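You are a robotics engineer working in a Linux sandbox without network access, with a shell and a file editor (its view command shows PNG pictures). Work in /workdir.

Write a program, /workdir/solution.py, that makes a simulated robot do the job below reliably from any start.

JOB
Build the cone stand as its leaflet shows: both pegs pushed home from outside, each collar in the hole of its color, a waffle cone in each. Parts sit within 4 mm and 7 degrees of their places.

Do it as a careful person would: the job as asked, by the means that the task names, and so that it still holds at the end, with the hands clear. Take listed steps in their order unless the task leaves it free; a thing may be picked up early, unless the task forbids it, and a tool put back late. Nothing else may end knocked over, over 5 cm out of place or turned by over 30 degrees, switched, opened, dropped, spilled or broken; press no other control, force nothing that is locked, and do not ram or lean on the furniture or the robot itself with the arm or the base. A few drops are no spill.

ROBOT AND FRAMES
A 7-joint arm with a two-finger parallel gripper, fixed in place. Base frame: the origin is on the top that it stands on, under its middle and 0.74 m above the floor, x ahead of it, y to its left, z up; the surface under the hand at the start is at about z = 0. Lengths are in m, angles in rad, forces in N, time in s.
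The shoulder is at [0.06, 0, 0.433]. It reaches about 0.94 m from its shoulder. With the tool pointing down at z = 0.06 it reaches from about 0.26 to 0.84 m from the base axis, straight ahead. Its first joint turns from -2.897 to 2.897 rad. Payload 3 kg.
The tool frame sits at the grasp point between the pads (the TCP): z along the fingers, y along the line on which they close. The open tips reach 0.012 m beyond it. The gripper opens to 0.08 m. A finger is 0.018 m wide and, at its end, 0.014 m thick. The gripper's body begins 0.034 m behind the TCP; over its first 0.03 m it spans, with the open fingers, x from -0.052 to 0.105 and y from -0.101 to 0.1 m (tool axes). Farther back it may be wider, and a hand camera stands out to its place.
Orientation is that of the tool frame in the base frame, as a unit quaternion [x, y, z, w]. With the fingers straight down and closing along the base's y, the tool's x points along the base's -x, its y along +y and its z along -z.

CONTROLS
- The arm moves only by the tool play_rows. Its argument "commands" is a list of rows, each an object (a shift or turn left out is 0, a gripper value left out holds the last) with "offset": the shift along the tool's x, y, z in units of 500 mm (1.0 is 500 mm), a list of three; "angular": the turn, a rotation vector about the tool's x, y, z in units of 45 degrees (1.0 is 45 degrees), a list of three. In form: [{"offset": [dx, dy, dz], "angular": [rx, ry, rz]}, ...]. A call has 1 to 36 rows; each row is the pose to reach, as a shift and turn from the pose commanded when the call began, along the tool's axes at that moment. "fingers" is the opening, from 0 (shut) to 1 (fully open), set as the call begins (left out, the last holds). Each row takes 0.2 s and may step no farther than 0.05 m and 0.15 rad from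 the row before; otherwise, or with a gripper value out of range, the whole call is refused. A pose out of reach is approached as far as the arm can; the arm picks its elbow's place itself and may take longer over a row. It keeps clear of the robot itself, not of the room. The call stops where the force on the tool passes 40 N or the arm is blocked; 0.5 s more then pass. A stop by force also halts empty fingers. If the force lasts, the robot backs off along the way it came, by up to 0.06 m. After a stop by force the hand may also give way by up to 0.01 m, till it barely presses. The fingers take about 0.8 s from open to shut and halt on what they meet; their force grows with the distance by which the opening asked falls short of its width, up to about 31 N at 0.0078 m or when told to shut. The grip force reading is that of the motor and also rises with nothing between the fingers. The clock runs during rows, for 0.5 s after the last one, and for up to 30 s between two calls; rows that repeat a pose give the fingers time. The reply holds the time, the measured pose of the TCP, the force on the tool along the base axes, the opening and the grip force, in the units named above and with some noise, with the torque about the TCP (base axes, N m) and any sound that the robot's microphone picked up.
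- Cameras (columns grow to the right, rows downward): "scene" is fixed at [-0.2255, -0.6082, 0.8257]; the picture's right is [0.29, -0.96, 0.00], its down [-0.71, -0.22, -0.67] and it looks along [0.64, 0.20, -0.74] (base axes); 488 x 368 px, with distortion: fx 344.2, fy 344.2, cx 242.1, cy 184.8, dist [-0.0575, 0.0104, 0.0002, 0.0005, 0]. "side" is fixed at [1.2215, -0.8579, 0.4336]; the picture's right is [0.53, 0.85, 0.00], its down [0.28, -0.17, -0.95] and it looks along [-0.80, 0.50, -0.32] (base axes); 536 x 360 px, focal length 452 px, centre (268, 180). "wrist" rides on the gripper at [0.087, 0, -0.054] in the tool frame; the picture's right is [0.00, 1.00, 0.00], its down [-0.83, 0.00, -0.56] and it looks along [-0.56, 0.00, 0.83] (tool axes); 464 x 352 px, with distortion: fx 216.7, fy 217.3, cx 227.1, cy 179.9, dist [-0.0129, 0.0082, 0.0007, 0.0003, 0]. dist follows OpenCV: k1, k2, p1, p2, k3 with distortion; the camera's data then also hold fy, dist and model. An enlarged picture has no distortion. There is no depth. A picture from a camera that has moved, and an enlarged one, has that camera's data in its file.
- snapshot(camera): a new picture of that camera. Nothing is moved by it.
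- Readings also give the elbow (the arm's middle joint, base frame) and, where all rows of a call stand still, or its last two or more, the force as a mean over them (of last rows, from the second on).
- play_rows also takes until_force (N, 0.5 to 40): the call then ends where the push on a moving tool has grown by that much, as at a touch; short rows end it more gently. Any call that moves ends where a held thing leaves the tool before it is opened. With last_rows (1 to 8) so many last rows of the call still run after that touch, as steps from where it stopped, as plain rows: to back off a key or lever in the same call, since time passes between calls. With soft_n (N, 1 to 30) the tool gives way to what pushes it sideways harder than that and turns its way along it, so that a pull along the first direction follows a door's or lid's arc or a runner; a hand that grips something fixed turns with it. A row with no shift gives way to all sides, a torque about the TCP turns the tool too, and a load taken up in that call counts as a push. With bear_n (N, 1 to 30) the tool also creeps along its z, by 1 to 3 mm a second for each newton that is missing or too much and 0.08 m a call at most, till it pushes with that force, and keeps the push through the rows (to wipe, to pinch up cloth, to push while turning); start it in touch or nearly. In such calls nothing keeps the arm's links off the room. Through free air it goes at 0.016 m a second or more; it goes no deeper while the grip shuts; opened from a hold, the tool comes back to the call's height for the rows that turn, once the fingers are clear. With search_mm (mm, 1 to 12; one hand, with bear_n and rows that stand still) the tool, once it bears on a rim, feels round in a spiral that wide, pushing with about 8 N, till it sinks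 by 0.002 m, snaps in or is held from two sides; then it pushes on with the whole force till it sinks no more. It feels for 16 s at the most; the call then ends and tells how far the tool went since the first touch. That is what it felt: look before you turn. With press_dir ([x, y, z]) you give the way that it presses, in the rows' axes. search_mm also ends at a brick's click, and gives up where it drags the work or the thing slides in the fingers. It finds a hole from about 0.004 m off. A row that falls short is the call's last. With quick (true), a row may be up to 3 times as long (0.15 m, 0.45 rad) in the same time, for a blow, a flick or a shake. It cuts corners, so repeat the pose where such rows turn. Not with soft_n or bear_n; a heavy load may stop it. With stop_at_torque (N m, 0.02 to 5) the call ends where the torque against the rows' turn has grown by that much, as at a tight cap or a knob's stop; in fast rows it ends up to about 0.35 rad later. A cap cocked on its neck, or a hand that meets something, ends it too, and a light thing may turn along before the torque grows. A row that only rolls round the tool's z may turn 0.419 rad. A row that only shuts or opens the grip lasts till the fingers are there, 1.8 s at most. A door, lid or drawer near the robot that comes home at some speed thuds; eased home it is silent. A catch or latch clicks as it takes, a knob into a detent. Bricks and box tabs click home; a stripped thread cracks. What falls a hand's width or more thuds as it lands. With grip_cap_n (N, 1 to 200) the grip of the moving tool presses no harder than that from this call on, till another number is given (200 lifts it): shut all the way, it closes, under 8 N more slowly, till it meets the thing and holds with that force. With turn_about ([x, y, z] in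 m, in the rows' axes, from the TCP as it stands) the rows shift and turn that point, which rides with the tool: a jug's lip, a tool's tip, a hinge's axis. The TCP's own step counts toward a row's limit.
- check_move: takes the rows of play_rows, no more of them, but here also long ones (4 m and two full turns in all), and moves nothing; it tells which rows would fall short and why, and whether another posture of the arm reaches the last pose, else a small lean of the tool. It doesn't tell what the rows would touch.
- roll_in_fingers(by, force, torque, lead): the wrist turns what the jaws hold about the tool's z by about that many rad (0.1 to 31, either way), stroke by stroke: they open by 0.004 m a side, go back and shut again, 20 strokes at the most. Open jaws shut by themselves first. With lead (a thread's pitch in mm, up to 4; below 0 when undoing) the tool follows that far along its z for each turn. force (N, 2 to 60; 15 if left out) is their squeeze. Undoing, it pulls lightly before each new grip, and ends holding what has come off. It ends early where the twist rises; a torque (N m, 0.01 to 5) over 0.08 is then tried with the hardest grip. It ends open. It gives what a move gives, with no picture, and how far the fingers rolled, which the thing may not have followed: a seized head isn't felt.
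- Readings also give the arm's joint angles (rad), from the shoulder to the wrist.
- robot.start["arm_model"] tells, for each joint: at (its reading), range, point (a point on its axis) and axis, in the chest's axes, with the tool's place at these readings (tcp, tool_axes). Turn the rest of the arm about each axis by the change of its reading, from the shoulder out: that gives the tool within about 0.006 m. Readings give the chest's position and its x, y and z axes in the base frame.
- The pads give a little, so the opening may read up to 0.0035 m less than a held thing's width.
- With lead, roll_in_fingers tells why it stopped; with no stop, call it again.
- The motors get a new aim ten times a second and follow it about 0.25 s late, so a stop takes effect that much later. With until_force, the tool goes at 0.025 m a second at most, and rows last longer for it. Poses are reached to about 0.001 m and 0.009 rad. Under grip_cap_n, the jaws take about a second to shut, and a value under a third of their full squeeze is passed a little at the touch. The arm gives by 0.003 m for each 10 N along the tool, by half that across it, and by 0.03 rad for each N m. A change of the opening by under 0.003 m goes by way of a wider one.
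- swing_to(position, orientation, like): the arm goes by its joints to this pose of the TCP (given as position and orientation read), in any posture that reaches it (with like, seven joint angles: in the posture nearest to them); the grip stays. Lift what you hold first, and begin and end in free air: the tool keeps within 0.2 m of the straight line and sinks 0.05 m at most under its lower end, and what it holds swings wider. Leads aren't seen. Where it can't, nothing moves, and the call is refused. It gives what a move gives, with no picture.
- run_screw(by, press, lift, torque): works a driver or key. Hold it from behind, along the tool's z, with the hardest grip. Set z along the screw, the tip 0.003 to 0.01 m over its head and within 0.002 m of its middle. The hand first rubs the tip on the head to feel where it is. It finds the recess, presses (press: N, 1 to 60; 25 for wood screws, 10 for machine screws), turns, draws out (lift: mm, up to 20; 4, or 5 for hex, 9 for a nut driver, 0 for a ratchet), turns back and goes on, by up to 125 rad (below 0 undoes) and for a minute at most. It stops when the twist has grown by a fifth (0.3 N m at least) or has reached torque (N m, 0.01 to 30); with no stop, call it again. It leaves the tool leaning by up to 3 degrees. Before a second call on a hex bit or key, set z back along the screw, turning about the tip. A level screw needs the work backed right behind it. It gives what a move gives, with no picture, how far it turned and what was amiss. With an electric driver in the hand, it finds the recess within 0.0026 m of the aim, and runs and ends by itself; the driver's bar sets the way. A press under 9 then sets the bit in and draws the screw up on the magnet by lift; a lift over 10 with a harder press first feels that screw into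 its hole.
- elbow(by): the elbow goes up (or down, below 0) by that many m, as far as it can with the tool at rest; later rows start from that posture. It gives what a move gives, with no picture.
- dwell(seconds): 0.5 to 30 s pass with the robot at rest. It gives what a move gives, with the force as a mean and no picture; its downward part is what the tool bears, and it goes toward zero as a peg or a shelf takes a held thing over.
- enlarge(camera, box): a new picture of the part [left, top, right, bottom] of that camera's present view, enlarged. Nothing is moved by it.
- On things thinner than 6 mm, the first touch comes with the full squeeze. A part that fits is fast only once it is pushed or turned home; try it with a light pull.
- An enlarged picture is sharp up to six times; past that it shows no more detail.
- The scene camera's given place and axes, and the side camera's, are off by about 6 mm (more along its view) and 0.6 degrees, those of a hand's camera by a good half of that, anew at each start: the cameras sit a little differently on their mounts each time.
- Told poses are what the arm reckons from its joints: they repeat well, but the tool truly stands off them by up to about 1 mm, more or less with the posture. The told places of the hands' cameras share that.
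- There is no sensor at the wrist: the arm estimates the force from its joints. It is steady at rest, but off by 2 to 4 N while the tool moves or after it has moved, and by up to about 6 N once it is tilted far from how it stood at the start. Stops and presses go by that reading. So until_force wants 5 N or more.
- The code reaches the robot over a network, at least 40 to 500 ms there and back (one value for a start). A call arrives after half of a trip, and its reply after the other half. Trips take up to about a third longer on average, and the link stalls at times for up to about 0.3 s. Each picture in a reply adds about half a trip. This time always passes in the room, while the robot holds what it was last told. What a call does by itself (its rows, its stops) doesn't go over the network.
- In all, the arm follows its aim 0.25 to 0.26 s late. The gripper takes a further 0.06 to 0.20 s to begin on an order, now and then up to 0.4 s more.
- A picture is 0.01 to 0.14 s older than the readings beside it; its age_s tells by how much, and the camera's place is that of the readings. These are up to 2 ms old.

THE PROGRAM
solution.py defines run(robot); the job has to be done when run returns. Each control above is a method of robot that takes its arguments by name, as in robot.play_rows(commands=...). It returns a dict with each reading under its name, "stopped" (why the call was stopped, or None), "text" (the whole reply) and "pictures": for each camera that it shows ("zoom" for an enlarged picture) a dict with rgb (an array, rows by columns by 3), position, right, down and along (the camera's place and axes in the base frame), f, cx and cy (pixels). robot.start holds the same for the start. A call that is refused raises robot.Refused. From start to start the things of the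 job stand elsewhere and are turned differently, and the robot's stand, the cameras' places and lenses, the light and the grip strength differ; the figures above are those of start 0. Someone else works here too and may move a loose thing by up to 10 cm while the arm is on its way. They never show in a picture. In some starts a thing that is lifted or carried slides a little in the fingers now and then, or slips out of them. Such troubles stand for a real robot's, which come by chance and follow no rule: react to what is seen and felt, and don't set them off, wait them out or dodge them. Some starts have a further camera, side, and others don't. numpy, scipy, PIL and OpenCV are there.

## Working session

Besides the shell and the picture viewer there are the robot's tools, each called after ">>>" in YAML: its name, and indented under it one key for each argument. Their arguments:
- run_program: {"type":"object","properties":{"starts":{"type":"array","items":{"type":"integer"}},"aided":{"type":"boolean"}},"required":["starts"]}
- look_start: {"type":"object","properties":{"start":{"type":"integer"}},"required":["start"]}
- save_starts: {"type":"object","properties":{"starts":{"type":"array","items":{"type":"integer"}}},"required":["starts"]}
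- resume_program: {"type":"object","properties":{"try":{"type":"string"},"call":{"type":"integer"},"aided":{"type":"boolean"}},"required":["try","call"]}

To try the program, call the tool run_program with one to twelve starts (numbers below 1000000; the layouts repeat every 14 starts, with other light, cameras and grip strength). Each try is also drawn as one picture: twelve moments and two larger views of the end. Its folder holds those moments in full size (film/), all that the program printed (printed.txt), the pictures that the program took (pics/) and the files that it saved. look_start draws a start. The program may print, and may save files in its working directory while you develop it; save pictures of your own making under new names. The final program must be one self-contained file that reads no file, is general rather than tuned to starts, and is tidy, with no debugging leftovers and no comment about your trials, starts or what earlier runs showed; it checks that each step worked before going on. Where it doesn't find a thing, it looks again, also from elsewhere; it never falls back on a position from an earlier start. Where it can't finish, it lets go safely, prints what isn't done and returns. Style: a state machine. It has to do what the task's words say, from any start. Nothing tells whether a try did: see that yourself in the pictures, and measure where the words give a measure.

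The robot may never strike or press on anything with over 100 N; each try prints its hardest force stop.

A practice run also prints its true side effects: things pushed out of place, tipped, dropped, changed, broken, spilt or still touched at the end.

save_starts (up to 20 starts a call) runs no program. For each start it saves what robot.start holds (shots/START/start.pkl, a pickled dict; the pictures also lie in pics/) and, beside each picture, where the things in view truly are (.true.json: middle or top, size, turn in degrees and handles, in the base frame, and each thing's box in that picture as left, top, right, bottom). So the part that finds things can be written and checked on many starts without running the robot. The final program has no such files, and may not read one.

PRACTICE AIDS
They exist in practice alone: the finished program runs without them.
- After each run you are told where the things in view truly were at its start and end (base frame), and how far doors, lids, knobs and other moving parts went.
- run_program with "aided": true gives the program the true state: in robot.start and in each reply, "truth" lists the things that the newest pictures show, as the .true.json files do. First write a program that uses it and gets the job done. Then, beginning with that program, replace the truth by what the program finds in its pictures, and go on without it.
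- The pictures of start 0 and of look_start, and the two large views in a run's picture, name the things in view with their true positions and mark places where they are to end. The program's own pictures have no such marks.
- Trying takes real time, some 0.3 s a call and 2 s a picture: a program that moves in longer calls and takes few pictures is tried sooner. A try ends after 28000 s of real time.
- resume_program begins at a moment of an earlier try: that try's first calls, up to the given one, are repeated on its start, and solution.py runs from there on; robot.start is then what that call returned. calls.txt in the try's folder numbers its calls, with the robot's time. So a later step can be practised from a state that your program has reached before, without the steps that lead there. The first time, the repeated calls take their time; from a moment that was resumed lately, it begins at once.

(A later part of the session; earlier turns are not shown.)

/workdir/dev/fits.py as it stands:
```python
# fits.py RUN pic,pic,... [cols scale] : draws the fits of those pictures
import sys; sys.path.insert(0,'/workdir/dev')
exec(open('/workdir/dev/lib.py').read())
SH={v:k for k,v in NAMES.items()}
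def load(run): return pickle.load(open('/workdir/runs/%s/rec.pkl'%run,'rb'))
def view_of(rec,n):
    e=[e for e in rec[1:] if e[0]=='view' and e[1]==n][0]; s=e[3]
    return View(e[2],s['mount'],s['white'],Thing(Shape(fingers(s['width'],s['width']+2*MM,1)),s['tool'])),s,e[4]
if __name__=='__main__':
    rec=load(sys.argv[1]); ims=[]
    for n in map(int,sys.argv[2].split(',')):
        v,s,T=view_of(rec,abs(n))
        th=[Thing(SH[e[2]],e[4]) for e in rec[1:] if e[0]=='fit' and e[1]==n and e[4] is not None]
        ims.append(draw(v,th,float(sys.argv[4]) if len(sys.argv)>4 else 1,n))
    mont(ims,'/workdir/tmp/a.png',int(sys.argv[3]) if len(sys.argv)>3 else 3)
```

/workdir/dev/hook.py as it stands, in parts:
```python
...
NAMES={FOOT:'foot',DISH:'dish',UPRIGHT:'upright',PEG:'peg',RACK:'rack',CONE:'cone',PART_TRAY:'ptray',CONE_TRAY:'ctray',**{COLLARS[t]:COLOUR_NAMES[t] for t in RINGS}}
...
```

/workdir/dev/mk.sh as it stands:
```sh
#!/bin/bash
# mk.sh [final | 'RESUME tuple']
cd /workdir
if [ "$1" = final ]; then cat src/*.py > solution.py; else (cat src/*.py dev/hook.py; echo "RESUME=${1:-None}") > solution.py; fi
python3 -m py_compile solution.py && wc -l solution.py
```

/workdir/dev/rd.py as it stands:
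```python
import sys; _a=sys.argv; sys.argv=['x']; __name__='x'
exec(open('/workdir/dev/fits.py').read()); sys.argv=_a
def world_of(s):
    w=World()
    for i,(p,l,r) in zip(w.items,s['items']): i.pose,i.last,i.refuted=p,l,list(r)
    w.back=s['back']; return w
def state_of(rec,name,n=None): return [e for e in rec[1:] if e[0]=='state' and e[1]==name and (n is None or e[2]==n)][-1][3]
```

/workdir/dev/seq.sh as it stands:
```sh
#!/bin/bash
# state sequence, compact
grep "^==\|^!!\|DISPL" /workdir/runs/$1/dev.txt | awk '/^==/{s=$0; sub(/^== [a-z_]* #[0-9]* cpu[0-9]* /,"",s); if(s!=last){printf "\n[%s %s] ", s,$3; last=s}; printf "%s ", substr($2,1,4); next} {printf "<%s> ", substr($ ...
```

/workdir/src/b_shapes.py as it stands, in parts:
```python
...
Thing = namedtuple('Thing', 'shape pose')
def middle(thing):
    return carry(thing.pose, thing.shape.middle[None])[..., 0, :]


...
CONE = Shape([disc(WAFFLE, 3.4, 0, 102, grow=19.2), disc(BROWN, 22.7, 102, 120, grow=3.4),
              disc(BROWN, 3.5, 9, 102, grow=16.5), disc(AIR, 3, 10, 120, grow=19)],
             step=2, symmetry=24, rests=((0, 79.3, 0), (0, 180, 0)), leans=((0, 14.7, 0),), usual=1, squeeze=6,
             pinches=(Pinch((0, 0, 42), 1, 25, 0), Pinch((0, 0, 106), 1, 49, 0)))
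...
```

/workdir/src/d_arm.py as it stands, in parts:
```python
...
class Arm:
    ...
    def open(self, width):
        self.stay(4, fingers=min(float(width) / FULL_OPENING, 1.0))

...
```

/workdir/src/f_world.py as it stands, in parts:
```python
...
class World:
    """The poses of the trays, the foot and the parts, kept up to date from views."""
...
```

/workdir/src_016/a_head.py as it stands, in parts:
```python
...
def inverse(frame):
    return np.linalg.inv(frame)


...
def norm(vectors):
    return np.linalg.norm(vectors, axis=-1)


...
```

```bash
cd /workdir; grep -h "plan upright" runs/016_start*/dev.txt | cut -c1-120; dev/mk.sh
```

```text
   plan upright  w8 [ 113.3 -232.   128.8] tilt 25 cam 90 [ 328.9 -288.9  123.5] tilt 25 cam 90
   plan upright  w8 [  57.5 -232.5  128.7] tilt 25 cam 90 [ 608.8 -290.2  123.9] tilt 25 cam 90
   plan upright  w8 [  54.8 -235.3  128.1] tilt 25 cam 93 [ 274.2 -282.9  123.2] tilt 25 cam 85
   plan upright  w8 [  -0.2 -239.3  129.9] tilt 20 cam 93 [ 553.1 -306.   125.1] tilt 20 cam 85
   plan upright  w8 [ 107.2 -225.2  128.8] tilt 25 cam 92 [ 324.6 -326.   124.5] tilt 25 cam 96
   plan upright  w8 [  52.2 -228.   128.9] tilt 25 cam 92 [ 602.7 -296.7  123.5] tilt 25 cam 96
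   plan upright  w8 [ 123.1 -213.7  128. ] tilt 30 cam 85 [ 324.6 -340.2  123.5] tilt 30 cam 93
   plan upright  w8 [  67.7 -209.4  128. ] tilt 30 cam 84 [ 604.6 -326.4  123.8] tilt 30 cam 93
1857 solution.py
```

>>> run_program:
  starts: [2,4,5,6]
  aided: true

```text
start 2: the program ran to its end; ended at 1404 s after 548 calls; force stops 0; side effects: none; picture: runs/017_start2/film.png
truly, at the start (base frame, m): slate foot middle [0.404, -0.312, 0.012], turned 4.0 degrees; drip dish middle [0.053, -0.318, 0.021], turned 0.0 degrees; upright middle [0.013, -0.228, 0.076], turned 0.0 degrees; locking peg middle [0.014, -0.478, 0.019], turned 0.0 degrees; drip dish middle [0.052, -0.403, 0.021], turned 0.0 degrees; upright middle [0.068, -0.228, 0.076], turned 0.0 degrees; locking peg middle [0.08, -0.478, 0.019], turned 180.0 degrees; cone rack middle [0.178, -0.339, 0.022], turned 90.0 degrees; cone collar middle [0.654, -0.467, 0.019], turned 0.0 degrees; waffle cone middle [0.748, -0.467, 0.07], turned 0.0 degrees; cone collar middle [0.654, -0.383, 0.019], turned 0.0 degrees; waffle cone middle [0.748, -0.383, 0.07], turned 0.0 degrees; cone collar middle [0.654, -0.299, 0.019], turned 0.0 degrees; waffle cone middle [0.748, -0.299, 0.07], turned 0.0 degrees; cone collar middle [0.654, -0.215, 0.019], turned 0.0 degrees; waffle cone middle [0.748, -0.215, 0.07], turned 0.0 degrees
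truly, at the end (base frame, m): slate foot middle [0.403, -0.312, 0.012], turned 5.0 degrees; drip dish middle [0.341, -0.316, 0.027], turned 4.0 degrees; upright middle [0.541, -0.301, 0.071], turned 5.0 degrees; locking peg middle [0.543, -0.3, 0.123], turned -175.0 degrees; drip dish middle [0.464, -0.306, 0.027], turned -175.0 degrees; upright middle [0.263, -0.323, 0.071], turned 5.0 degrees; locking peg middle [0.259, -0.324, 0.123], turned 5.0 degrees; cone rack middle [0.402, -0.313, 0.11], turned 5.0 degrees; cone collar middle [0.372, -0.316, 0.115], turned 4.0 degrees; waffle cone middle [0.495, -0.305, 0.103], turned 102.0 degrees; cone collar middle [0.495, -0.305, 0.115], turned -15.0 degrees; waffle cone middle [0.31, -0.321, 0.103], turned 74.0 degrees; cone collar middle [0.31, -0.321, 0.115], turned -163.0 degrees; waffle cone middle [0.372, -0.316, 0.103], turned -165.0 degrees; cone collar middle [0.433, -0.311, 0.115], turned 36.0 degrees; waffle cone middle [0.433, -0.311, 0.103], turned -156.0 degrees
carry: the arm was stopped (stopped in row 1: the held thing left the tool; the commanded pose is now the measured one)
pick: the way is not free (stopped in row 14: the force on the tool changed by as much as was asked; the commanded pose now lies on the row's line, as far along as the tool got)
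Not done: right peg
cpu 229 calls 548 pics 155

start 4: the program ran to its end; ended at 682 s after 210 calls; force stops 0; side effects: none; picture: runs/017_start4/film.png
truly, at the start (base frame, m): slate foot middle [0.408, -0.298, 0.012], turned 11.0 degrees; drip dish middle [0.047, -0.303, 0.021], turned 0.0 degrees; upright middle [0.007, -0.213, 0.076], turned 0.0 degrees; locking peg middle [0.008, -0.463, 0.019], turned 0.0 degrees; drip dish middle [0.046, -0.388, 0.021], turned 0.0 degrees; upright middle [0.062, -0.213, 0.076], turned 0.0 degrees; locking peg middle [0.074, -0.463, 0.019], turned 180.0 degrees; cone rack middle [0.171, -0.324, 0.022], turned 90.0 degrees; cone collar middle [0.654, -0.467, 0.019], turned 0.0 degrees; waffle cone middle [0.748, -0.467, 0.07], turned 0.0 degrees; cone collar middle [0.654, -0.383, 0.019], turned 0.0 degrees; waffle cone middle [0.748, -0.383, 0.07], turned 0.0 degrees; cone collar middle [0.654, -0.299, 0.019], turned 0.0 degrees; waffle cone middle [0.748, -0.299, 0.07], turned 0.0 degrees; cone collar middle [0.654, -0.215, 0.019], turned 0.0 degrees; waffle cone middle [0.748, -0.215, 0.07], turned 0.0 degrees
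truly, at the end (base frame, m): slate foot middle [0.408, -0.296, 0.012], turned 11.0 degrees; drip dish middle [0.349, -0.308, 0.027], turned 11.0 degrees; upright middle [0.546, -0.271, 0.071], turned 11.0 degrees; locking peg middle [0.269, -0.323, 0.123], turned 11.0 degrees; drip dish middle [0.469, -0.285, 0.027], turned -169.0 degrees; upright middle [0.271, -0.323, 0.071], turned 11.0 degrees; locking peg middle [0.259, -0.518, 0.008], turned 30.0 degrees; cone rack middle [0.409, -0.297, 0.11], turned 11.0 degrees; cone collar middle [0.654, -0.467, 0.019], turned 0.0 degrees; waffle cone middle [0.748, -0.467, 0.07], turned 0.0 degrees; cone collar middle [0.654, -0.383, 0.019], turned 0.0 degrees; waffle cone middle [0.748, -0.383, 0.07], turned 0.0 degrees; cone collar middle [0.654, -0.299, 0.019], turned 0.0 degrees; waffle cone middle [0.748, -0.299, 0.07], turned 0.0 degrees; cone collar middle [0.654, -0.215, 0.019], turned 0.0 degrees; waffle cone middle [0.748, -0.215, 0.07], turned 0.0 degrees
carry: the arm was stopped (stopped in row 22: the held thing left the tool; the commanded pose is now the measured one)
There is no way to grip the right peg.
Not done: right upright, right peg, purple collar, pink collar, black collar, blue collar, cone in the purple collar, cone in the pink collar, cone in the black collar, cone in the blue collar
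cpu 248 calls 210 pics 71

start 5: the program ran to its end; ended at 1245 s after 431 calls; force stops 0; side effects: none; picture: runs/017_start5/film.png
truly, at the start (base frame, m): slate foot middle [0.449, -0.309, 0.012], turned -6.0 degrees; drip dish middle [0.097, -0.322, 0.021], turned 0.0 degrees; upright middle [0.057, -0.232, 0.076], turned 0.0 degrees; locking peg middle [0.059, -0.482, 0.019], turned 0.0 degrees; drip dish middle [0.097, -0.407, 0.021], turned 0.0 degrees; upright middle [0.112, -0.232, 0.076], turned 0.0 degrees; locking peg middle [0.125, -0.482, 0.019], turned 180.0 degrees; cone rack middle [0.222, -0.343, 0.022], turned 90.0 degrees; cone collar middle [0.704, -0.467, 0.019], turned 0.0 degrees; waffle cone middle [0.798, -0.467, 0.07], turned 0.0 degrees; cone collar middle [0.704, -0.383, 0.019], turned 0.0 degrees; waffle cone middle [0.798, -0.383, 0.07], turned 0.0 degrees; cone collar middle [0.704, -0.299, 0.019], turned 0.0 degrees; waffle cone middle [0.798, -0.299, 0.07], turned 0.0 degrees; cone collar middle [0.704, -0.215, 0.019], turned 0.0 degrees; waffle cone middle [0.798, -0.215, 0.07], turned 0.0 degrees
truly, at the end (base frame, m): slate foot middle [0.449, -0.309, 0.012], turned -6.0 degrees; drip dish middle [0.387, -0.303, 0.027], turned 174.0 degrees; upright middle [0.588, -0.324, 0.071], turned -6.0 degrees; locking peg middle [0.59, -0.324, 0.123], turned 174.0 degrees; drip dish middle [0.51, -0.317, 0.027], turned 174.0 degrees; upright middle [0.309, -0.293, 0.071], turned -6.0 degrees; locking peg middle [0.305, -0.293, 0.123], turned -6.0 degrees; cone rack middle [0.448, -0.309, 0.11], turned -6.0 degrees; cone collar middle [0.417, -0.305, 0.115], turned -5.0 degrees; waffle cone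 middle [0.54, -0.318, 0.103], turned -75.0 degrees; cone collar middle [0.541, -0.317, 0.115], turned -5.0 degrees; waffle cone middle [0.417, -0.305, 0.103], turned 106.0 degrees; cone collar middle [0.356, -0.299, 0.115], turned 20.0 degrees; waffle cone middle [0.356, -0.299, 0.103], turned 106.0 degrees; cone collar middle [0.48, -0.313, 0.115], turned 1.0 degrees; waffle cone middle [0.48, -0.313, 0.103], turned -163.0 degrees
The cone stand is built.
cpu 218 calls 431 pics 136

start 6: the program ran to its end; ended at 966 s after 424 calls; force stops 0; side effects: none; picture: runs/017_start6/film.png
truly, at the start (base frame, m): slate foot middle [0.448, -0.295, 0.012], turned -1.0 degrees; drip dish middle [0.097, -0.322, 0.021], turned 0.0 degrees; upright middle [0.057, -0.232, 0.076], turned 0.0 degrees; locking peg middle [0.059, -0.482, 0.019], turned 0.0 degrees; drip dish middle [0.097, -0.407, 0.021], turned 0.0 degrees; upright middle [0.112, -0.232, 0.076], turned 0.0 degrees; locking peg middle [0.125, -0.482, 0.019], turned 180.0 degrees; cone rack middle [0.222, -0.343, 0.022], turned 90.0 degrees; cone collar middle [0.704, -0.467, 0.019], turned 0.0 degrees; waffle cone middle [0.798, -0.467, 0.07], turned 0.0 degrees; cone collar middle [0.704, -0.383, 0.019], turned 0.0 degrees; waffle cone middle [0.798, -0.383, 0.07], turned 0.0 degrees; cone collar middle [0.704, -0.299, 0.019], turned 0.0 degrees; waffle cone middle [0.798, -0.299, 0.07], turned 0.0 degrees; cone collar middle [0.704, -0.215, 0.019], turned 0.0 degrees; waffle cone middle [0.798, -0.215, 0.07], turned 0.0 degrees
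truly, at the end (base frame, m): slate foot middle [0.448, -0.295, 0.012], turned -1.0 degrees; drip dish middle [0.385, -0.294, 0.031], turned -179.0 degrees; upright middle [0.587, -0.296, 0.071], turned -1.0 degrees; locking peg middle [0.59, -0.296, 0.123], turned 179.0 degrees; drip dish middle [0.51, -0.295, 0.027], turned 179.0 degrees; upright middle [0.308, -0.294, 0.071], turned -1.0 degrees; locking peg middle [0.305, -0.293, 0.123], turned -1.0 degrees; cone rack middle [0.448, -0.296, 0.11], turned -1.0 degrees; cone collar middle [0.418, -0.295, 0.115], turned 0.0 degrees; waffle cone middle [0.542, -0.297, 0.103], turned 96.0 degrees; cone collar middle [0.542, -0.297, 0.115], turned -5.0 degrees; waffle cone middle [0.479, -0.296, 0.103], turned 116.0 degrees; cone collar middle [0.355, -0.295, 0.115], turned -32.0 degrees; waffle cone middle [0.355, -0.295, 0.103], turned 113.0 degrees; cone collar middle [0.479, -0.296, 0.115], turned 30.0 degrees; waffle cone middle [0.418, -0.295, 0.103], turned -173.0 degrees
Not done: left dish
cpu 169 calls 424 pics 130
```

```bash
cd /workdir; dev/seq.sh 017_start2 | cut -c1-400 | tail -22; dev/seq.sh 017_start4 | tail -5 | cut -c1-400; grep -h "^END" runs/017_start[2456]/dev.txt | awk '{printf "%s/%s ", $(NF-3),$(NF-1)} NR%15==0{print ""}'; echo; grep -h " elbow " runs/017_start5/dev.txt | cut -c1-250 | head -5;  grep -c " elbow " runs/017_start[2456]/dev.txt; grep -h "out of reach\|swing" runs/017_start[2456]/dev.txt | cut -c1-220 | head
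```

```text
[right upright #121] plan insp pick carr alig inse rele chec choo 
[rack #138] plan insp pick carr alig inse rele chec choo 
[left peg #159] plan insp pick carr alig inse rele push chec choo 
[right peg #183] plan insp pick carr alig inse rele push chec choo 
[purple collar #210] plan insp pick carr alig inse rele chec choo 
[pink collar #230] plan insp pick carr alig inse rele chec choo 
[black collar #249] plan insp pick <!! TROUBLE the way is not free (stopped in row 14: the force> reco sear sear choo plan insp pick carr alig inse rele chec choo 
[blue collar #281] plan insp pick carr alig inse rele chec choo 
[cone in the purple collar #299] plan 
[cone in the purple collar (interim) #299] insp sear choo plan insp pick choo plan insp pick carr alig inse rele chec choo plan 
[cone in the purple collar #325] insp pick carr alig inse rele chec choo 
[cone in the pink collar #345] plan 
[cone in the pink collar (interim) #345] insp pick carr alig inse rele chec choo plan 
[cone in the pink collar #361] insp pick carr alig inse rele chec choo 
[cone in the black collar #382] plan 
[cone in the black collar (interim) #382] insp pick carr alig inse rele chec choo plan 
[cone in the black collar #398] insp pick carr alig inse rele chec choo 
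[cone in the blue collar #418] plan 
[cone in the blue collar (interim) #418] insp pick carr alig inse rele chec choo plan 
[cone in the blue collar #435] insp pick carr alig inse rele chec choo 
[ #458] revi choo 
[right peg #462] plan push chec choo plan push chec choo plan push chec choo plan push chec choo plan push chec choo plan push chec choo plan push chec choo plan push chec choo plan push chec choo plan push chec choo plan push chec choo plan give fini 
[right upright #123] plan insp pick carr alig inse rele chec choo 
[rack #144] plan insp pick carr alig inse rele chec choo 
[left peg #164] plan insp pick carr <!! TROUBLE the arm was stopped (stopped in row 22: the held > reco sear sear choo plan insp pick carr alig inse rele push chec choo 
[right peg #202] plan 
[right peg (interim) #202] insp <     DISPLACED> sear sear choo plan give fini 
1.1/1.3 1.8/1.4 1.0/0.4 2.8/0.4 2.2/0.9 3.2/0.5 5.8/3.6 2.4/2.2 3.6/2.2 3.1/2.0 2.6/2.2 1.8/0.4 1.8/0.5 2.0/0.7 1.6/0.6 
2.1/1.2 2.6/0.7 0.5/0.4 4.7/1.4 1.0/0.1 0.8/0.4 0.7/1.2 1.6/1.0 0.9/0.4 1.1/0.7 1.1/0.6 2.2/0.5 0.7/1.5 1.6/2.1 2.0/2.2 
1.9/2.4 1.5/0.5 1.0/0.2 1.3/0.3 1.2/0.1 1.6/0.3 15.4/5.7 1.1/1.1 0.2/0.8 0.7/0.4 2.0/0.8 0.8/0.7 0.6/0.9 2.6/1.9 2.3/2.1 
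3.1/2.1 3.5/2.0 1.6/0.5 1.7/0.3 2.1/0.2 2.0/0.6 
   #26 t82 elbow by=0.30 [ 430.8 -329.6  205.3] F [ 0.1  0.7 -0.5] w79.9 q357 -0.4 0.3 0.5 -1.9  out of reach, approached as far as the arm can: row 1
   #29 t89 elbow by=0.30 [ 427.  -290.7  205.2] F [0.4 0.6 0.1] w79.9 q357 -0.4 0.2 0.4 -0.1  out of reach, approached as far as the arm can: row 1
   #32 t96 elbow by=0.30 [ 448.8 -309.   207.2] F [-1.5  0.8 -1.2] w79.9 q357 -0.3 0.4 0.5 1.3  out of reach, approached as far as the arm can: row 1
   #70 t237 elbow by=0.30 [ 564.3 -320.7   84. ] F [-0.4  0.4 -0.8] w2.4 q357 0.1 -0.1 0.4 -1.9  out of reach, approached as far as the arm can: row 1
   #136 t393 elbow by=0.30 [ 139.4 -482.1  177.5] F [ 0.6  1.5 -0.9] w30.3 q357 -0.6 0.5 0.4 1.4  out of reach, approached as far as the arm can: row 1
runs/017_start2/dev.txt:31
runs/017_start4/dev.txt:11
runs/017_start5/dev.txt:18
runs/017_start6/dev.txt:16
   #13 t33 elbow by=0.30 [ 648.3 -288.6  416.2] F [-2.  -1.   1.3] w80.0 q357 0.5 -0.2 1.3 -0.3  out of reach, approached as far as the arm can: row 1
   #16 t39 elbow by=0.30 [ 703.8 -354.9  416.1] F [ 1.6 -0.6  0.5] w80.0 q357 0.5 -0.4 1.3 -1.7  out of reach, approached as far as the arm can: row 1
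   #40 t118 elbow by=0.30 [  87.6 -400.4  287.4] F [ 0.2 -1.1  0.9] w80.0 q357 -0.7 -0.2 0.7 -2.8  out of reach, approached as far as the arm can: row 1
   #52 t172 elbow by=0.30 [ 397.5 -314.8  114.5] F [-0.6 -0.6 -1.2] w2.4 q357 -0.3 0.5 0.2 0.3  out of reach, approached as far as the arm can: row 1
   #63 t192 elbow by=0.30 [  -2.5 -404.   178.2] F [ 0.7 -0.7 -0.4] w17.4 q357 -0.7 0.5 0.3 -0.5  out of reach, approached as far as the arm can: row 1
   #75 t222 elbow by=0.30 [  21.4 -405.1  297.7] F [-0.4 -1.9  0.5] w79.6 q357 -0.6 -0.4 0.7 -1.4  out of reach, approached as far as the arm can: row 1
   #78 t227 elbow by=0.30 [  47.2 -435.5  297.5] F [-1.1  0.1  0.9] w79.6 q357 -0.8 -0.3 0.6 -2.8  out of reach, approached as far as the arm can: row 1
   #81 t260 elbow by=0.30 [  -0.3 -403.6  182.8] F [-0.1 -0.9  1.5] w16.3 q357 -0.5 0.3 0.3 -0.3  out of reach, approached as far as the arm can: row 1
   #91 t288 elbow by=0.30 [ 519.7 -301.9   86. ] F [ 0.3 -0.9  0.7] w2.1 q357 0.1 -0.1 0.3 -2.1  out of reach, approached as far as the arm can: row 1
   #161 t444 elbow by=0.30 [  93.3 -478.3  178.2] F [-1.  -1.9  0.9] w30.0 q357 -0.6 0.5 0.4 1.3  out of reach, approached as far as the arm can: row 1
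```

```bash
cd /workdir; grep -h -B1 " elbow " runs/017_start2/dev.txt | sed 's/out of reach.*//' | grep -v "^--" | cut -c1-130 | head -14; python3 - <<'E'
import re
print(open('/workdir/runs/017_start2/calls.txt').read().split('\n')[10:16])
E
grep -n -A22 "^== review" runs/017_start2/dev.txt | cut -c1-150 | head -50
```

```text
   #12 t32 21 finge=1.00 [ 648.3 -288.5  416. ] F [-2.1 -1.4  0.9] w80.0 q357 0.5 -0.2 1.3 -0.3  
   #13 t33 elbow by=0.30 [ 648.3 -288.6  416.2] F [-2.  -1.   1.3] w80.0 q357 0.5 -0.2 1.3 -0.3  
   #15 t37 15 finge=1.00 [ 704.  -354.8  415.8] F [-0.2 -0.5  0.7] w80.0 q357 0.6 -0.5 1.3 -1.7  
   #16 t39 elbow by=0.30 [ 703.8 -354.9  416.1] F [ 1.6 -0.6  0.5] w80.0 q357 0.5 -0.4 1.3 -1.7  
   #39 t117 17 finge=1.00 [  87.6 -400.5  287.4] F [ 0.1 -1.1  1. ] w80.0 q357 -0.7 -0.2 0.7 -2.8  
   #40 t118 elbow by=0.30 [  87.6 -400.4  287.4] F [ 0.2 -1.1  0.9] w80.0 q357 -0.7 -0.2 0.7 -2.8  
   #51 t171 15  [ 397.7 -314.8  114.5] F [-0.7 -0.8 -1.1] w2.4 q357 -0.3 0.5 0.2 0.3  
   #52 t172 elbow by=0.30 [ 397.5 -314.8  114.5] F [-0.6 -0.6 -1.2] w2.4 q357 -0.3 0.5 0.2 0.3  
   #62 t191 18 finge=0.21 [  -2.8 -404.   178.2] F [ 1.  -0.6 -0.3] w17.4 q357 -0.7 0.5 0.3 -0.5  
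   #63 t192 elbow by=0.30 [  -2.5 -404.   178.2] F [ 0.7 -0.7 -0.4] w17.4 q357 -0.7 0.5 0.3 -0.5  
   #74 t220 16 finge=1.00 [  21.5 -405.1  297.8] F [-0.1 -1.1 -0.6] w79.6 q357 -0.9 -0.5 0.7 -1.3  
   #75 t222 elbow by=0.30 [  21.4 -405.1  297.7] F [-0.4 -1.9  0.5] w79.6 q357 -0.6 -0.4 0.7 -1.4  
   #77 t226 14 finge=1.00 [  47.2 -435.6  297.5] F [-1.3 -0.1  0.9] w79.6 q357 -0.8 -0.3 0.6 -2.8  
   #78 t227 elbow by=0.30 [  47.2 -435.5  297.5] F [-1.1  0.1  0.9] w79.6 q357 -0.8 -0.3 0.6 -2.8  
['11 25.9 s enlarge', '12 31.8 s play_rows', '13 32.9 s elbow', '14 33.2 s enlarge', '15 37.3 s play_rows', '16 38.6 s elbow']
1101:== review #458 cpu221 
1102-   #459 t1192 13 finge=1.00 [ 288.6 -391.2  270.8] F [ 0.6 -0.5  0.6] w79.6 q357 -0.1 0.3 0.9 -2.5  
1103-   pic 143 #460 f338
1104-     foot True sup 0.83 col 0.93 seen 0.33 d [-0.4  0.3 -0. ] 0.1 ERR [ 1.  -0.2 -0.1] yaw -0.6 tilt 0.2/0
1105-     dish True sup 0.81 col 0.75 seen 0.42 d [0.3 0.1 0.1] 0.8 ERR [ 1.7 -0.1  0.1] yaw -0.1 tilt 1.4/0
1106-     upright True sup 0.79 col 0.82 seen 0.37 d [-1.1  0.1 -0. ] 0.5 ERR [ 0.9 -0.7  0.5] yaw -0.5 tilt 0.5/0
1107-     rack True sup 0.78 col 0.59 seen 0.28 d [ 0.8 -1.7 -0.1] 0.6 ERR [ 0.9 -1.2  1.1] yaw -0.7 tilt 0.5/0
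1108-     peg True sup 0.73 col 0.67 seen 0.55 d [-4.2  0.1 -0.1] 0.7 ERR [ 0.2  0.2 -0.2] yaw -0.2 tilt 0.5/0
1109-     purple True sup 0.79 col 0.55 seen 0.29 d [0.  0.3 0.1] 0.3 ERR [ 0.6 -1.   0.7] yaw -12.6 tilt 2.1/0
1110-     pink True sup 0.85 col 0.60 seen 0.32 d [-2.  -0.2  0. ] 0.5 ERR [ 0.5 -2.2  1.8] yaw 16.8 tilt 2.1/0
1111-     cone True sup 0.79 col 0.66 seen 0.92 d [0.5 0.2 0.2] 0.3 ERR [ 0.8 -0.3  0.7] yaw 35.4 tilt 0.5/180
1112-     cone True sup 0.78 col 0.68 seen 0.93 d [0.2 0.1 0.3] 0.4 ERR [ 1.6 -0.6  0.3] yaw 20.4 tilt 0.5/180
1113-   #461 t1199 10 finge=1.00 [ 519.3 -375.8  269. ] F [-0.1 -0.3 -0.3] w79.6 q357 0.0 0.1 1.1 -2.7  
1114-   pic 144 #462 f331
1115-     foot True sup 0.73 col 0.88 seen 0.33 d [ 0.4  0.8 -0.1] 0.0 ERR [ 1.4  0.6 -0.2] yaw -0.5 tilt 0.3/0
1116-     dish True sup 0.83 col 0.80 seen 0.44 d [1.1 0.3 0. ] 1.8 ERR [ 1.3  0.9 -0.2] yaw -0.3 tilt 1.6/0
1117-     upright True sup 0.79 col 0.91 seen 0.43 d [ 1.6 -1.7 -0. ] 0.5 ERR [1.4 0.2 0.7] yaw -0.5 tilt 0.5/0
1118-     rack True sup 0.80 col 0.68 seen 0.24 d [-0.  -0.  -0.3] 0.8 ERR [ 1.3 -0.5  0.8] yaw -0.7 tilt 1.1/0
1119-     peg True sup 0.75 col 0.58 seen 0.43 d [ 1.2  1.  -2.6] 2.9 ERR [ 1.5  3.2 -2.4] yaw -0.3 tilt 3.0/0
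1120-     black True sup 0.88 col 0.64 seen 0.33 d [ 0.3 -1.1 -0. ] 0.3 ERR [ 1.6 -1.4  1. ] yaw -1.6 tilt 1.9/0
1121-     blue True sup 0.87 col 0.63 seen 0.32 d [-0.4 -1.2  0.1] 0.5 ERR [ 1.5 -1.9  1.2] yaw 19.2 tilt 2.0/0
1122-     cone True sup 0.75 col 0.69 seen 0.92 d [ 0.2 -0.5 -0.1] 0.2 ERR [ 0.8 -0.1  0.5] yaw 9.5 tilt 0.9/180
1123-     cone True sup 0.82 col 0.63 seen 0.92 d [-0.2 -0.4  0.1] 0.5 ERR [ 1.2 -0.7  0.7] yaw 7.5 tilt 0.8/180
```

```bash
cd /workdir; awk '/== plan .* left dish/{f=1} f{print} /== plan .* right dish/{exit}' runs/017_start6/dev.txt | grep -v "tray\|upright\|peg\|rack" | cut -c1-190 | tail -28; grep -n "TRUTH drip" runs/017_start6/dev.txt | cut -c1-120;  grep -n " dish " runs/017_start6/dev.txt | tail -4 | cut -c1-150
```

```text
== align #53 cpu59 left dish
     TRUTH drip dish [ 386. -295.   56.] yaw 180.0 tilt 0
   pic 21 #54 f282
     in hand True sup 0.71 col 0.90 seen 0.43 d [-0.1  0.3 -0. ] [-0.  -0.5 -0.1] ERR [0.5 0.9 0.4] yaw -0.2 tilt 0.4/0
     foot True sup 0.73 col 0.80 seen 0.22 d [0.1 0.1 0.3] 0.0 ERR [0.2 0.5 1.1] yaw 0.6 tilt 0.0/0
   #55 t166 4 until=7 [ 331.3 -293.2   55.3] F [ 1.   0.3 -1.3] w2.4 q357 -0.0 -0.7 -0.0 -1.8  
     TRUTH drip dish [ 386. -295.   42.] yaw 179.0 tilt 1
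   pic 22 #56 f281
     in hand True sup 0.87 col 0.90 seen 0.43 d [-2.6 -0.   1.7] [ 0.4 -1.   0.8] ERR [-0.2  2.6 -0.7] yaw -0.5 tilt 1.0/1
     foot True sup 0.76 col 0.81 seen 0.19 d [-0.3  0.1  0.1] 0.1 ERR [-0.2  0.7  1.2] yaw 0.6 tilt 0.0/0
   #57 t168 2 until=7 [ 331.3 -295.5   57.4] F [ 0.4  0.  -1.8] w2.4 q357 -0.1 -0.7 -0.0 -1.9  
   pic 23 #58 f286
     in hand True sup 0.86 col 0.91 seen 0.43 d [ 0. -0. -0.] [ 0.  -0.   0.1] ERR [-0.3  2.7 -0.4] yaw -1.1 tilt 0.4/1
     foot True sup 0.79 col 0.80 seen 0.19 d [-0.1 -0.1  0.1] 0.1 ERR [-0.3  0.6  1.3] yaw 0.6 tilt 0.0/0
   #59 t169 2 until=7 [ 332.  -295.9   57.3] F [ 1.  -0.2 -0.2] w2.4 q357 -0.1 -0.7 -0.0 -1.8  
== insert #59 cpu61 left dish
   #60 t171 5 until=8 [ 331.8 -295.8   46.6] F [ 0.6  0.6 -1. ] w2.4 q357 -0.1 -0.7 -0.1 -1.8 STOP stopped in row 4: the force on the tool changed by as much as was asked; the commanded pose
   #61 t179 2 bear_=10 searc=4 [ 330.5 -292.3   43. ] F [ 2.1 -1.2 -1.6] w2.4 q357 -0.2 -0.7 -0.1 -1.8 STOP stopped in row 2: it sank and bears again, or is held from two sides; the commande
== release #61 cpu61 left dish
   #62 t181 4 finge=0.21 [ 330.5 -292.3   43. ] F [ 0.6 -0.1 -2.3] w16.5 q357 -0.2 -0.7 -0.1 -1.8  
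   #63 t183 8  [ 330.6 -291.9  102.7] F [-0.1 -0.1 -0.4] w16.5 q357 -0.0 -0.7 0.0 -1.8  
== check #63 cpu61 left dish
     TRUTH drip dish [ 385. -294.   31.] yaw -179.0 tilt 9
   pic 24 #64 f349
     dish True sup 0.72 col 0.83 seen 0.63 d [-0.4 -0.7  2.9] 1.8 ERR [ 0.4 -0.7  0.2] yaw -0.2 tilt 1.3/9
     foot True sup 0.94 col 0.84 seen 0.27 d [-0.   0.5 -0.1] 0.1 ERR [-0.3  1.1  1.1] yaw 0.6 tilt 0.1/0
== choose #64 cpu61 left dish
== plan #64 cpu61 right dish
115:     TRUTH drip dish [ 386. -295.   56.] yaw 180.0 tilt 0
120:     TRUTH drip dish [ 386. -295.   42.] yaw 179.0 tilt 1
136:     TRUTH drip dish [ 385. -294.   31.] yaw -179.0 tilt 9
173:     TRUTH drip dish [ 510. -295.   74.] yaw 180.0 tilt 1
178:     TRUTH drip dish [ 510. -297.   42.] yaw 180.0 tilt 1
189:     TRUTH drip dish [ 510. -295.   27.] yaw 179.0 tilt 0
982:     dish True sup 0.83 col 0.75 seen 0.48 d [-3.8 -1.6 11.8] 5.5 ERR [-3.  -2.1 12. ] yaw 2.4 tilt 4.5/9
993:     dish True sup 0.87 col 0.84 seen 0.39 d [0.6 0.3 0. ] 1.3 ERR [ 1.1 -0.6  1.5] yaw 0.7 tilt 1.1/0
1003:END left dish 15.4 mm 5.7 deg
1004:END right dish 1.1 mm 1.1 deg
```

```bash
cd /workdir; awk '/== pick .* left peg/{f=1} f{print}' runs/017_start4/dev.txt | grep -v "tray\|upright\| dish\|rack\| foot\|elbow" | cut -c1-170 | sed -n '8,28p;52,84p'
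```

```text
   #171 t516 14 until=10 [  86.5 -463.7   24.2] F [0.7 0.7 1.3] w30.0 q357 -0.0 0.4 0.1 1.3  
   #172 t518 6 finge=0.00 grip_=200 [  86.5 -463.6   24.3] F [ 0.5 -0.5  1.6] w15.3 q357 -0.0 0.4 0.1 1.3  
   #173 t520 6  [  86.6 -463.5   46.2] F [-0.4  0.4 -1.2] w15.3 q357 -0.1 0.4 0.1 1.3  
== carry #173 cpu125 left peg
   #174 t525 33  [ 166.1 -391.9  171.3] F [ 0.6  0.1 -2.3] w0.0 q357 0.0 -0.0 0.3 0.0 STOP stopped in row 22: the held thing left the tool; the commanded pose is now the 
!! TROUBLE the arm was stopped (stopped in row 22: the held thing left the tool; the commanded pose is now the measured one)
== recover #174 cpu125 left peg
   #175 t527 4  [ 166.1 -392.1  171.4] F [-0.2  1.1 -1.3] w0.0 q357 0.0 -0.0 0.3 0.0  
   #176 t529 5  [ 166.  -392.3  219.7] F [ 0.7  0.3 -2.2] w0.0 q357 0.0 0.0 0.4 0.0  
== search #176 cpu125 left peg
   #177 t534 14 finge=1.00 [ 159.4 -405.3  230.8] F [-0.4  0.6 -1.2] w80.1 q357 0.0 -0.2 0.5 -1.1  
     TRUTH locking peg [ 259. -518.    8.] yaw 30.0 tilt 90
   pic 61 #178 f262
   #179 t538 15 finge=1.00 [ 167.3 -415.1  230.9] F [-0.7  1.  -0.8] w80.1 q357 -0.0 -0.2 0.3 -2.5  
   pic 62 #180 f269
     found peg [  56.8 -213.9   30.3] sup 0.44 col 0.69 seen 0.47 ERR [ 49.8 248.3  11.5] yaw 87.6 tilt 82.0/0
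     missing []
== search #180 cpu160 left peg
== choose #180 cpu160 left peg
== plan #180 cpu160 left peg
   plan peg  w16 [  -7.5 -462.6   24.3] tilt 0 cam 180 [ 255.1 -325.8  129.4] tilt 0 cam -169
   #193 t603 2 until=7 [ 229.9 -331.3  129.7] F [ 1.7 -0.8 -0.5] w15.3 q357 0.0 0.0 0.1 -1.3  
== insert #193 cpu165 left peg
   #194 t606 7 until=8 [ 255.4 -325.5  129.4] F [-1.4  1.4 -3.2] w15.3 q357 -0.0 0.0 0.1 -1.2  
== release #194 cpu165 left peg
   #195 t608 4 finge=0.38 [ 256.3 -325.7  129.3] F [-0.2 -0.5 -1. ] w30.3 q357 -0.0 0.0 0.1 -1.2  
   #196 t610 8  [ 256.1 -325.7  189.9] F [ 1.1  0.4 -2.2] w30.3 q357 -0.0 0.0 0.3 -1.2  
== push_home #196 cpu165 left peg
   #197 t613 5 finge=0.00 [ 223.8 -332.2  177.1] F [ 2.1 -0.1  0.1] w0.0 q357 -0.1 0.0 0.2 -1.3  
   #198 t616 11 until=10 [ 224.5 -332.1  129.8] F [2.1 0.7 0.4] w0.0 q357 -0.0 0.0 0.1 -1.3  
   #199 t618 6 until=7 [ 246.  -327.4  129.6] F [-1.7 -1.5  0.4] w0.0 q357 -0.0 0.1 0.1 -1.3  
   #200 t621 12  [ 224.  -331.2  189.4] F [ 0.8  1.2 -1.2] w0.0 q357 -0.1 0.0 0.3 -1.3  
   #201 t623 4 finge=0.50 [ 224.  -331.4  190.3] F [ 0.1 -0.3 -0.4] w39.9 q357 -0.1 0.0 0.3 -1.3  
== check #201 cpu165 left peg
     TRUTH locking peg [ 269. -323.  123.] yaw 11.0 tilt 0
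   pic 68 #202 f550
     peg True sup 0.83 col 0.72 seen 0.36 d [-0.7  0.2 -0.1] 0.4 ERR [ 0.3 -0.   0.6] yaw -0.5 tilt 0.3/0
== choose #202 cpu166 left peg
== plan #202 cpu166 right peg
   plan peg interim w18 [  58.9 -212.2   44.8] tilt -30 cam -97 [  62.5 -337.1   34.4] tilt 40 cam 50
== inspect #202 cpu170 right peg (interim)
   #203 t632 15 finge=0.40 [  60.3 -213.5  191.9] F [ 0.3 -1.4  2.4] w32.1 q357 -0.4 -0.2 0.8 -2.9  
   #204 t634 4  [  59.7 -213.6  187.3] F [0.8 0.4 1.3] w32.1 q357 -0.4 -0.2 0.8 -2.9  
   pic 69 #205 f216
     peg True sup 0.39 col 0.54 seen 0.71 d [-0.1  0.1 -0. ] 0.3 ERR [-211.3  108.4  -92.5] yaw 76.2 tilt 82.0/0
     DISPLACED
== search #205 cpu172 right peg (interim)
   #206 t642 23 finge=1.00 [ 131.6 -268.2  212.8] F [ 0.   1.4 -0.4] w79.8 q357 -0.1 -0.4 0.9 -0.3  
   pic 70 #207 f243
   #208 t648 20 finge=1.00 [  35.3 -321.6  202.3] F [ 0.6  1.5 -1.1] w79.8 q357 -0.4 0.1 0.7 -3.1  
   pic 71 #209 f262
     found peg [  59.2 -201.7   19.2] sup 0.47 col 0.54 seen 0.44 ERR [-208.9  120.5 -103.6] yaw 88.2 tilt 180.0/0
     missing []
== search #209 cpu218 right peg (interim)
```

```bash
cd /workdir; python3 dev/fits.py 017_start6 21,22,24,-22 2 1.5;  grep -h "in hand" runs/01[567]_*/dev.txt | python3 -c "
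import sys,re,numpy as np
for l in sys.stdin:
    v=[np.array(x.split(),float) for x in re.findall(r'\[([^\]]*)\]',l)]
    if np.linalg.norm(v[0])>1.5 or np.linalg.norm(v[1])>2.5 or 'False' in l: print(l.strip()[:150])
"; grep -h "in hand" runs/01[567]_*/dev.txt | wc -l
```

```text
in hand True sup 0.69 col 0.80 seen 0.18 d [-4.4 -0.3  3.6] [ 0.6  2.6 -0.4] ERR [ 6.6 -0.4  1.4] yaw -73.2 tilt 92.4/90
in hand True sup 0.61 col 0.94 seen 0.46 d [-1.4 -0.2  4.3] [-0.6 -2.2 -0.8] ERR [-0.2  2.3  0.5] yaw 0.8 tilt 2.6/1
in hand True sup 0.74 col 0.80 seen 0.43 d [-4.9 -0.1  3.3] [ 0.5 -1.7  0.8] ERR [-0.  -3.7 -1.4] yaw -0.5 tilt 1.9/0
in hand True sup 0.81 col 0.79 seen 0.67 d [-1.2  0.5  2.8] [ 0.  -0.2 -0.4] ERR [-1.6  0.7 -2.8] yaw 2.7 tilt 94.2/86
in hand True sup 0.76 col 0.91 seen 0.24 d [ 1.4  0.2 -1.9] [ 0.  -0.4  0.2] ERR [0.4 1.2 0.8] yaw -0.3 tilt 0.4/0
in hand True sup 0.78 col 0.39 seen 0.19 d [-1.7  0.   0.3] [-0.1  3.3 -0.1] ERR [ 1.   0.9 -1.1] yaw 0.6 tilt 3.5/1
in hand True sup 0.86 col 0.77 seen 0.69 d [ 1.5  0.2 -0.2] [-0.2  0.4  0.2] ERR [-1.5  0.7 -1.6] yaw 12.8 tilt 93.8/86
in hand True sup 0.85 col 0.74 seen 0.72 d [-0.3  0.1  2.8] [-0.4  0.   0.3] ERR [-1.8  0.9 -1.5] yaw -0.1 tilt 94.0/86
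in hand True sup 0.78 col 0.98 seen 0.45 d [0.1 0.2 4.8] [ 0.3 -3.5 -1.3] ERR [-0.1  0.2  1.8] yaw 0.6 tilt 3.4/1
in hand True sup 0.84 col 0.94 seen 0.46 d [-2.3  0.1  2.7] [ 0.   1.5 -0.1] ERR [-0.8  2.2 -1.2] yaw 0.6 tilt 1.4/3
in hand True sup 0.65 col 0.78 seen 0.46 d [-0.8 -0.   5.1] [ 0.1 -2.3  0.6] ERR [ 0.2 -1.9  1. ] yaw -0.6 tilt 2.5/1
in hand True sup 0.79 col 0.81 seen 0.48 d [-1.8  0.3  1.9] [ 0.1  0.3 -0.1] ERR [ 0.3 -2.9 -1.4] yaw -0.6 tilt 0.2/2
in hand True sup 0.75 col 0.89 seen 0.45 d [-0.8  0.1  3.6] [-0.4  0.6 -0.4] ERR [ 0.5 -0.3  1.1] yaw 0.3 tilt 0.7/1
in hand True sup 0.75 col 0.68 seen 0.15 d [-2.2 -0.   0.8] [-0.1  1.4  0.1] ERR [ 3.4 -0.2 -0.3] yaw -0.1 tilt 1.8/1
in hand True sup 0.92 col 0.76 seen 0.66 d [ 2.   0.  -2.3] [ 0.1  0.1 -0.1] ERR [ 0.8  0.5 -0.4] yaw 87.5 tilt 94.1/86
in hand True sup 0.87 col 0.90 seen 0.43 d [-2.6 -0.   1.7] [ 0.4 -1.   0.8] ERR [-0.2  2.6 -0.7] yaw -0.5 tilt 1.0/1
251
```

View /workdir/tmp/a.png

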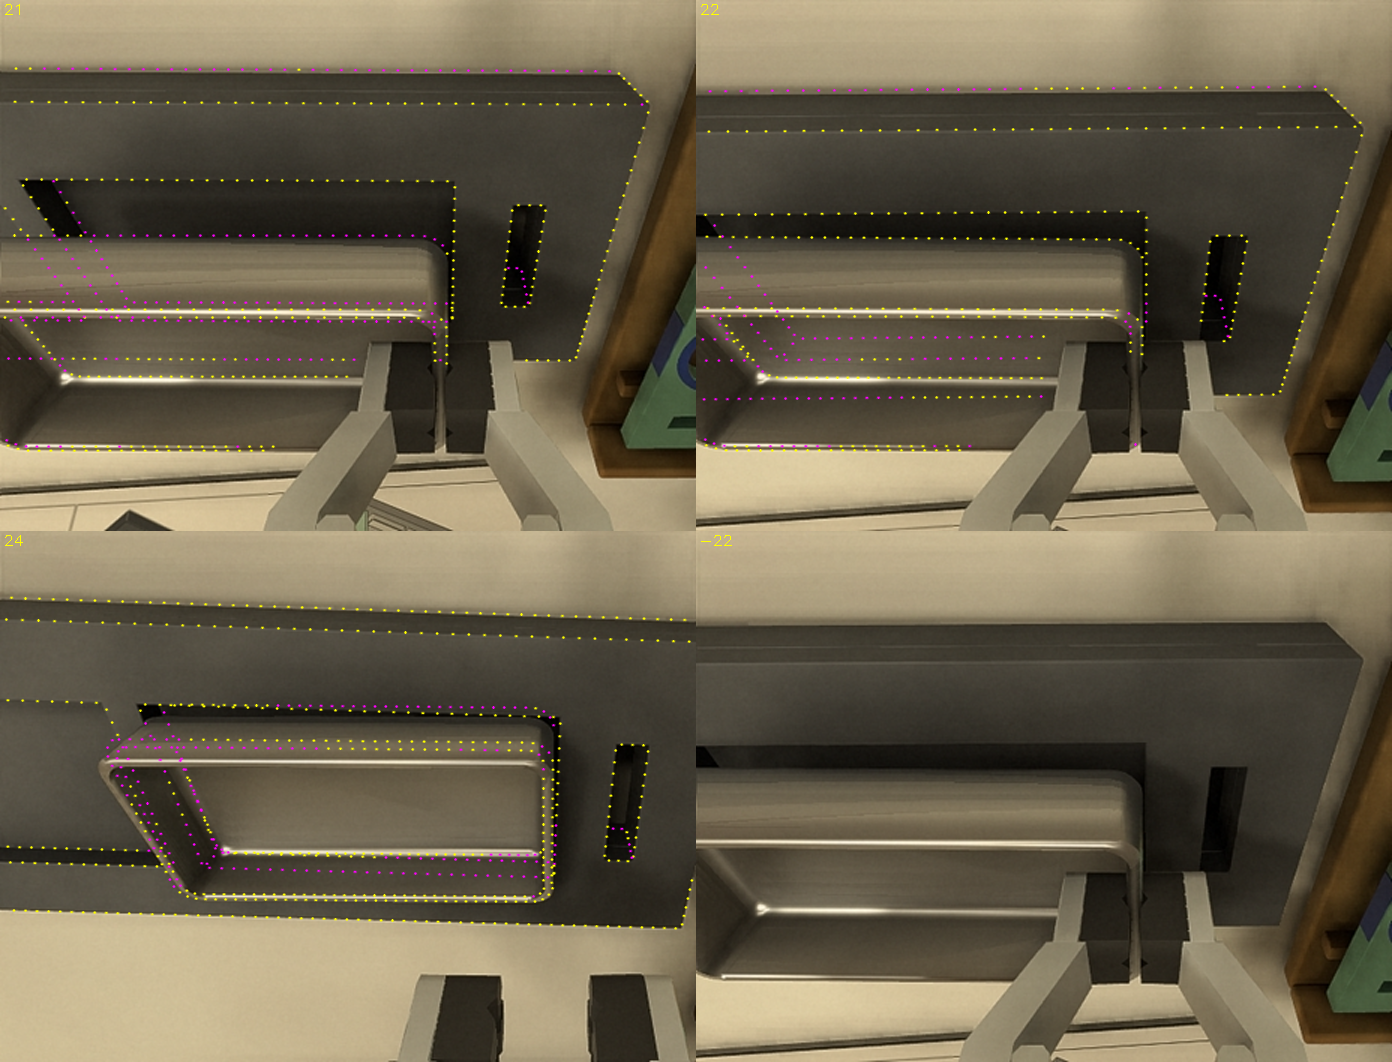

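```bash
cd /workdir; cat > dev/s1.py <<'E'
# true slides: truth centre in the tool frame, against the grasp at pick
exec(open('/workdir/dev/rd.py').read())
for run in sys.argv[1:]:
    rec=load(run); g=None; state=None; last=None
    for e in rec[1:]:
        if e[0]=='state':
            if e[1]=='carry' and state=='pick': g=e[3]['move'][0]; last=None
            state=e[1]
        if e[0]=='view' and state=='align' and e[4]:
            s=e[3]; sh=World().items[s['part']].shape; P=s['tool']@inverse(g); m=middle(Thing(sh,P))-s['drift']
            t=min(e[4],key=lambda t:norm(m-t['centre'])); d=(t['centre']-m)@s['tool'][:3,:3]*1e3
            tilt=np.degrees(np.arccos(np.clip(P[2,2]*(-1 if sh is CONE else 1),-1,1)))
            f=[x for x in rec[1:] if x[0]=='fit' and x[1]==e[1]][0]; d2=(middle(Thing(sh,f[4]))-s['drift']-m)@s['tool'][:3,:3]*1e3
            if norm(d)>2.2 or norm(d2)>2.2: print(run[2:],e[1],NAMES[sh],'true',d.round(1),'est',d2.round(1),'tilt %.0f/%s'%(tilt,t['tilt']))
E
python3 dev/s1.py 016_start{0,1,3,7} 017_start{2,4,5,6} | cut -c1-110
```

```text
6_start0 21 dish true [ 2.4  0.8 -0.1] est [-0.   0.2  0.1] tilt 0/1
6_start0 22 dish true [2.3 0.9 0.5] est [ 0.1  0.3 -0. ] tilt 0/0
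6_start0 45 rack true [-0.1 -0.7  2.1] est [ 0.2  0.1 -0.1] tilt 0/0
6_start0 63 purple true [ 0.9 -1.6  1.3] est [ 0.  -0.6  0.3] tilt 0/2
6_start0 81 blue true [1.5 0.  1.9] est [0.1 0.1 0.1] tilt 0/0
6_start0 82 blue true [ 1.4 -0.6  1.7] est [ 0.1  0.1 -0. ] tilt 0/0
6_start0 87 cone true [ 2.1  0.5 -1.1] est [ 1.5  0.1 -0.6] tilt 86/86
6_start1 27 dish true [ 1.2 -0.4  4.3] est [-1.1 -0.   3.8] tilt 1/1
6_start1 28 dish true [ 0.9 -0.3  3.9] est [-1.3 -0.3  4.2] tilt 2/2
6_start1 57 peg true [ 2.2 -0.5 -1.2] est [-0.3 -0.  -0.3] tilt 0/0
6_start3 31 dish true [-0.9  0.2  1.3] est [-4.5 -0.2  2.8] tilt 0/0
6_start3 32 dish true [-1.2 -0.6  1.5] est [-4.3 -0.2  2.6] tilt 2/2
6_start3 129 cone true [-0.3 -0.3 -0.3] est [-1.2  0.4  2.8] tilt 86/86
6_start3 130 cone true [-0.5  0.5  0.4] est [-1.2  0.4  2.8] tilt 86/86
6_start7 39 upright true [-0.3 -0.3 -1.9] est [ 1.2  0.1 -2. ] tilt 0/0
6_start7 40 upright true [-0.1 -0.3 -1.6] est [ 1.2  0.1 -2. ] tilt 1/0
6_start7 87 cone true [ 1.3 -0.4 -2.4] est [ 1.6  0.3 -0.3] tilt 86/86
6_start7 121 cone true [-0.4 -0.6  0.5] est [-0.2  0.3  2.8] tilt 86/86
7_start2 32 dish true [ 0.7 -0.   6.8] est [0.5 0.1 5. ] tilt 0/1
7_start2 33 dish true [ 1.  -0.5  6.7] est [-1.3  0.2  7.8] tilt 3/3
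7_start2 34 dish true [0.5 0.1 6.5] est [-1.3  0.2  7.9] tilt 2/2
7_start2 118 cone true [-1.3 -1.7  1.5] est [-0.6 -1.5  0.2] tilt 180/178
7_start2 119 cone true [-0.8 -1.4  1.6] est [-1.  -1.5  0.4] tilt 179/179
7_start4 21 dish true [1.2 0.1 6.2] est [-0.7 -0.1  5. ] tilt 0/1
7_start4 22 dish true [0.6 0.5 5.9] est [-2.5  0.2  6.9] tilt 2/2
7_start4 37 dish true [-0.5 -0.3  4.9] est [-1.   0.1  3.9] tilt 0/1
7_start4 38 dish true [0.2 0.2 5.2] est [-1.   0.1  4.1] tilt 1/1
7_start5 55 peg true [ 1.4 -0.2  0.9] est [-2.  -0.   1.1] tilt 0/1
7_start5 56 peg true [ 1.  -0.4  0.7] est [-2.1 -0.   1.1] tilt 1/1
7_start5 85 blue true [ 1.3 -0.6  1.9] est [0.5 0.  0.3] tilt 1/1
7_start5 91 cone true [ 2.9 -0.5 -2.2] est [ 2.  -0.  -2.4] tilt 86/86
7_start5 92 cone true [ 2.4  0.3 -2.4] est [ 2.  -0.  -2.4] tilt 86/86
7_start6 22 dish true [ 0.3 -0.1  0.5] est [-2.3  0.2  1.2] tilt 1/1
7_start6 23 dish true [ 0.4 -0.2  0.8] est [-2.2  0.1  1.2] tilt 1/1
7_start6 82 blue true [ 0.1 -0.   2.2] est [0.4 0.1 0.2] tilt 0/0
```

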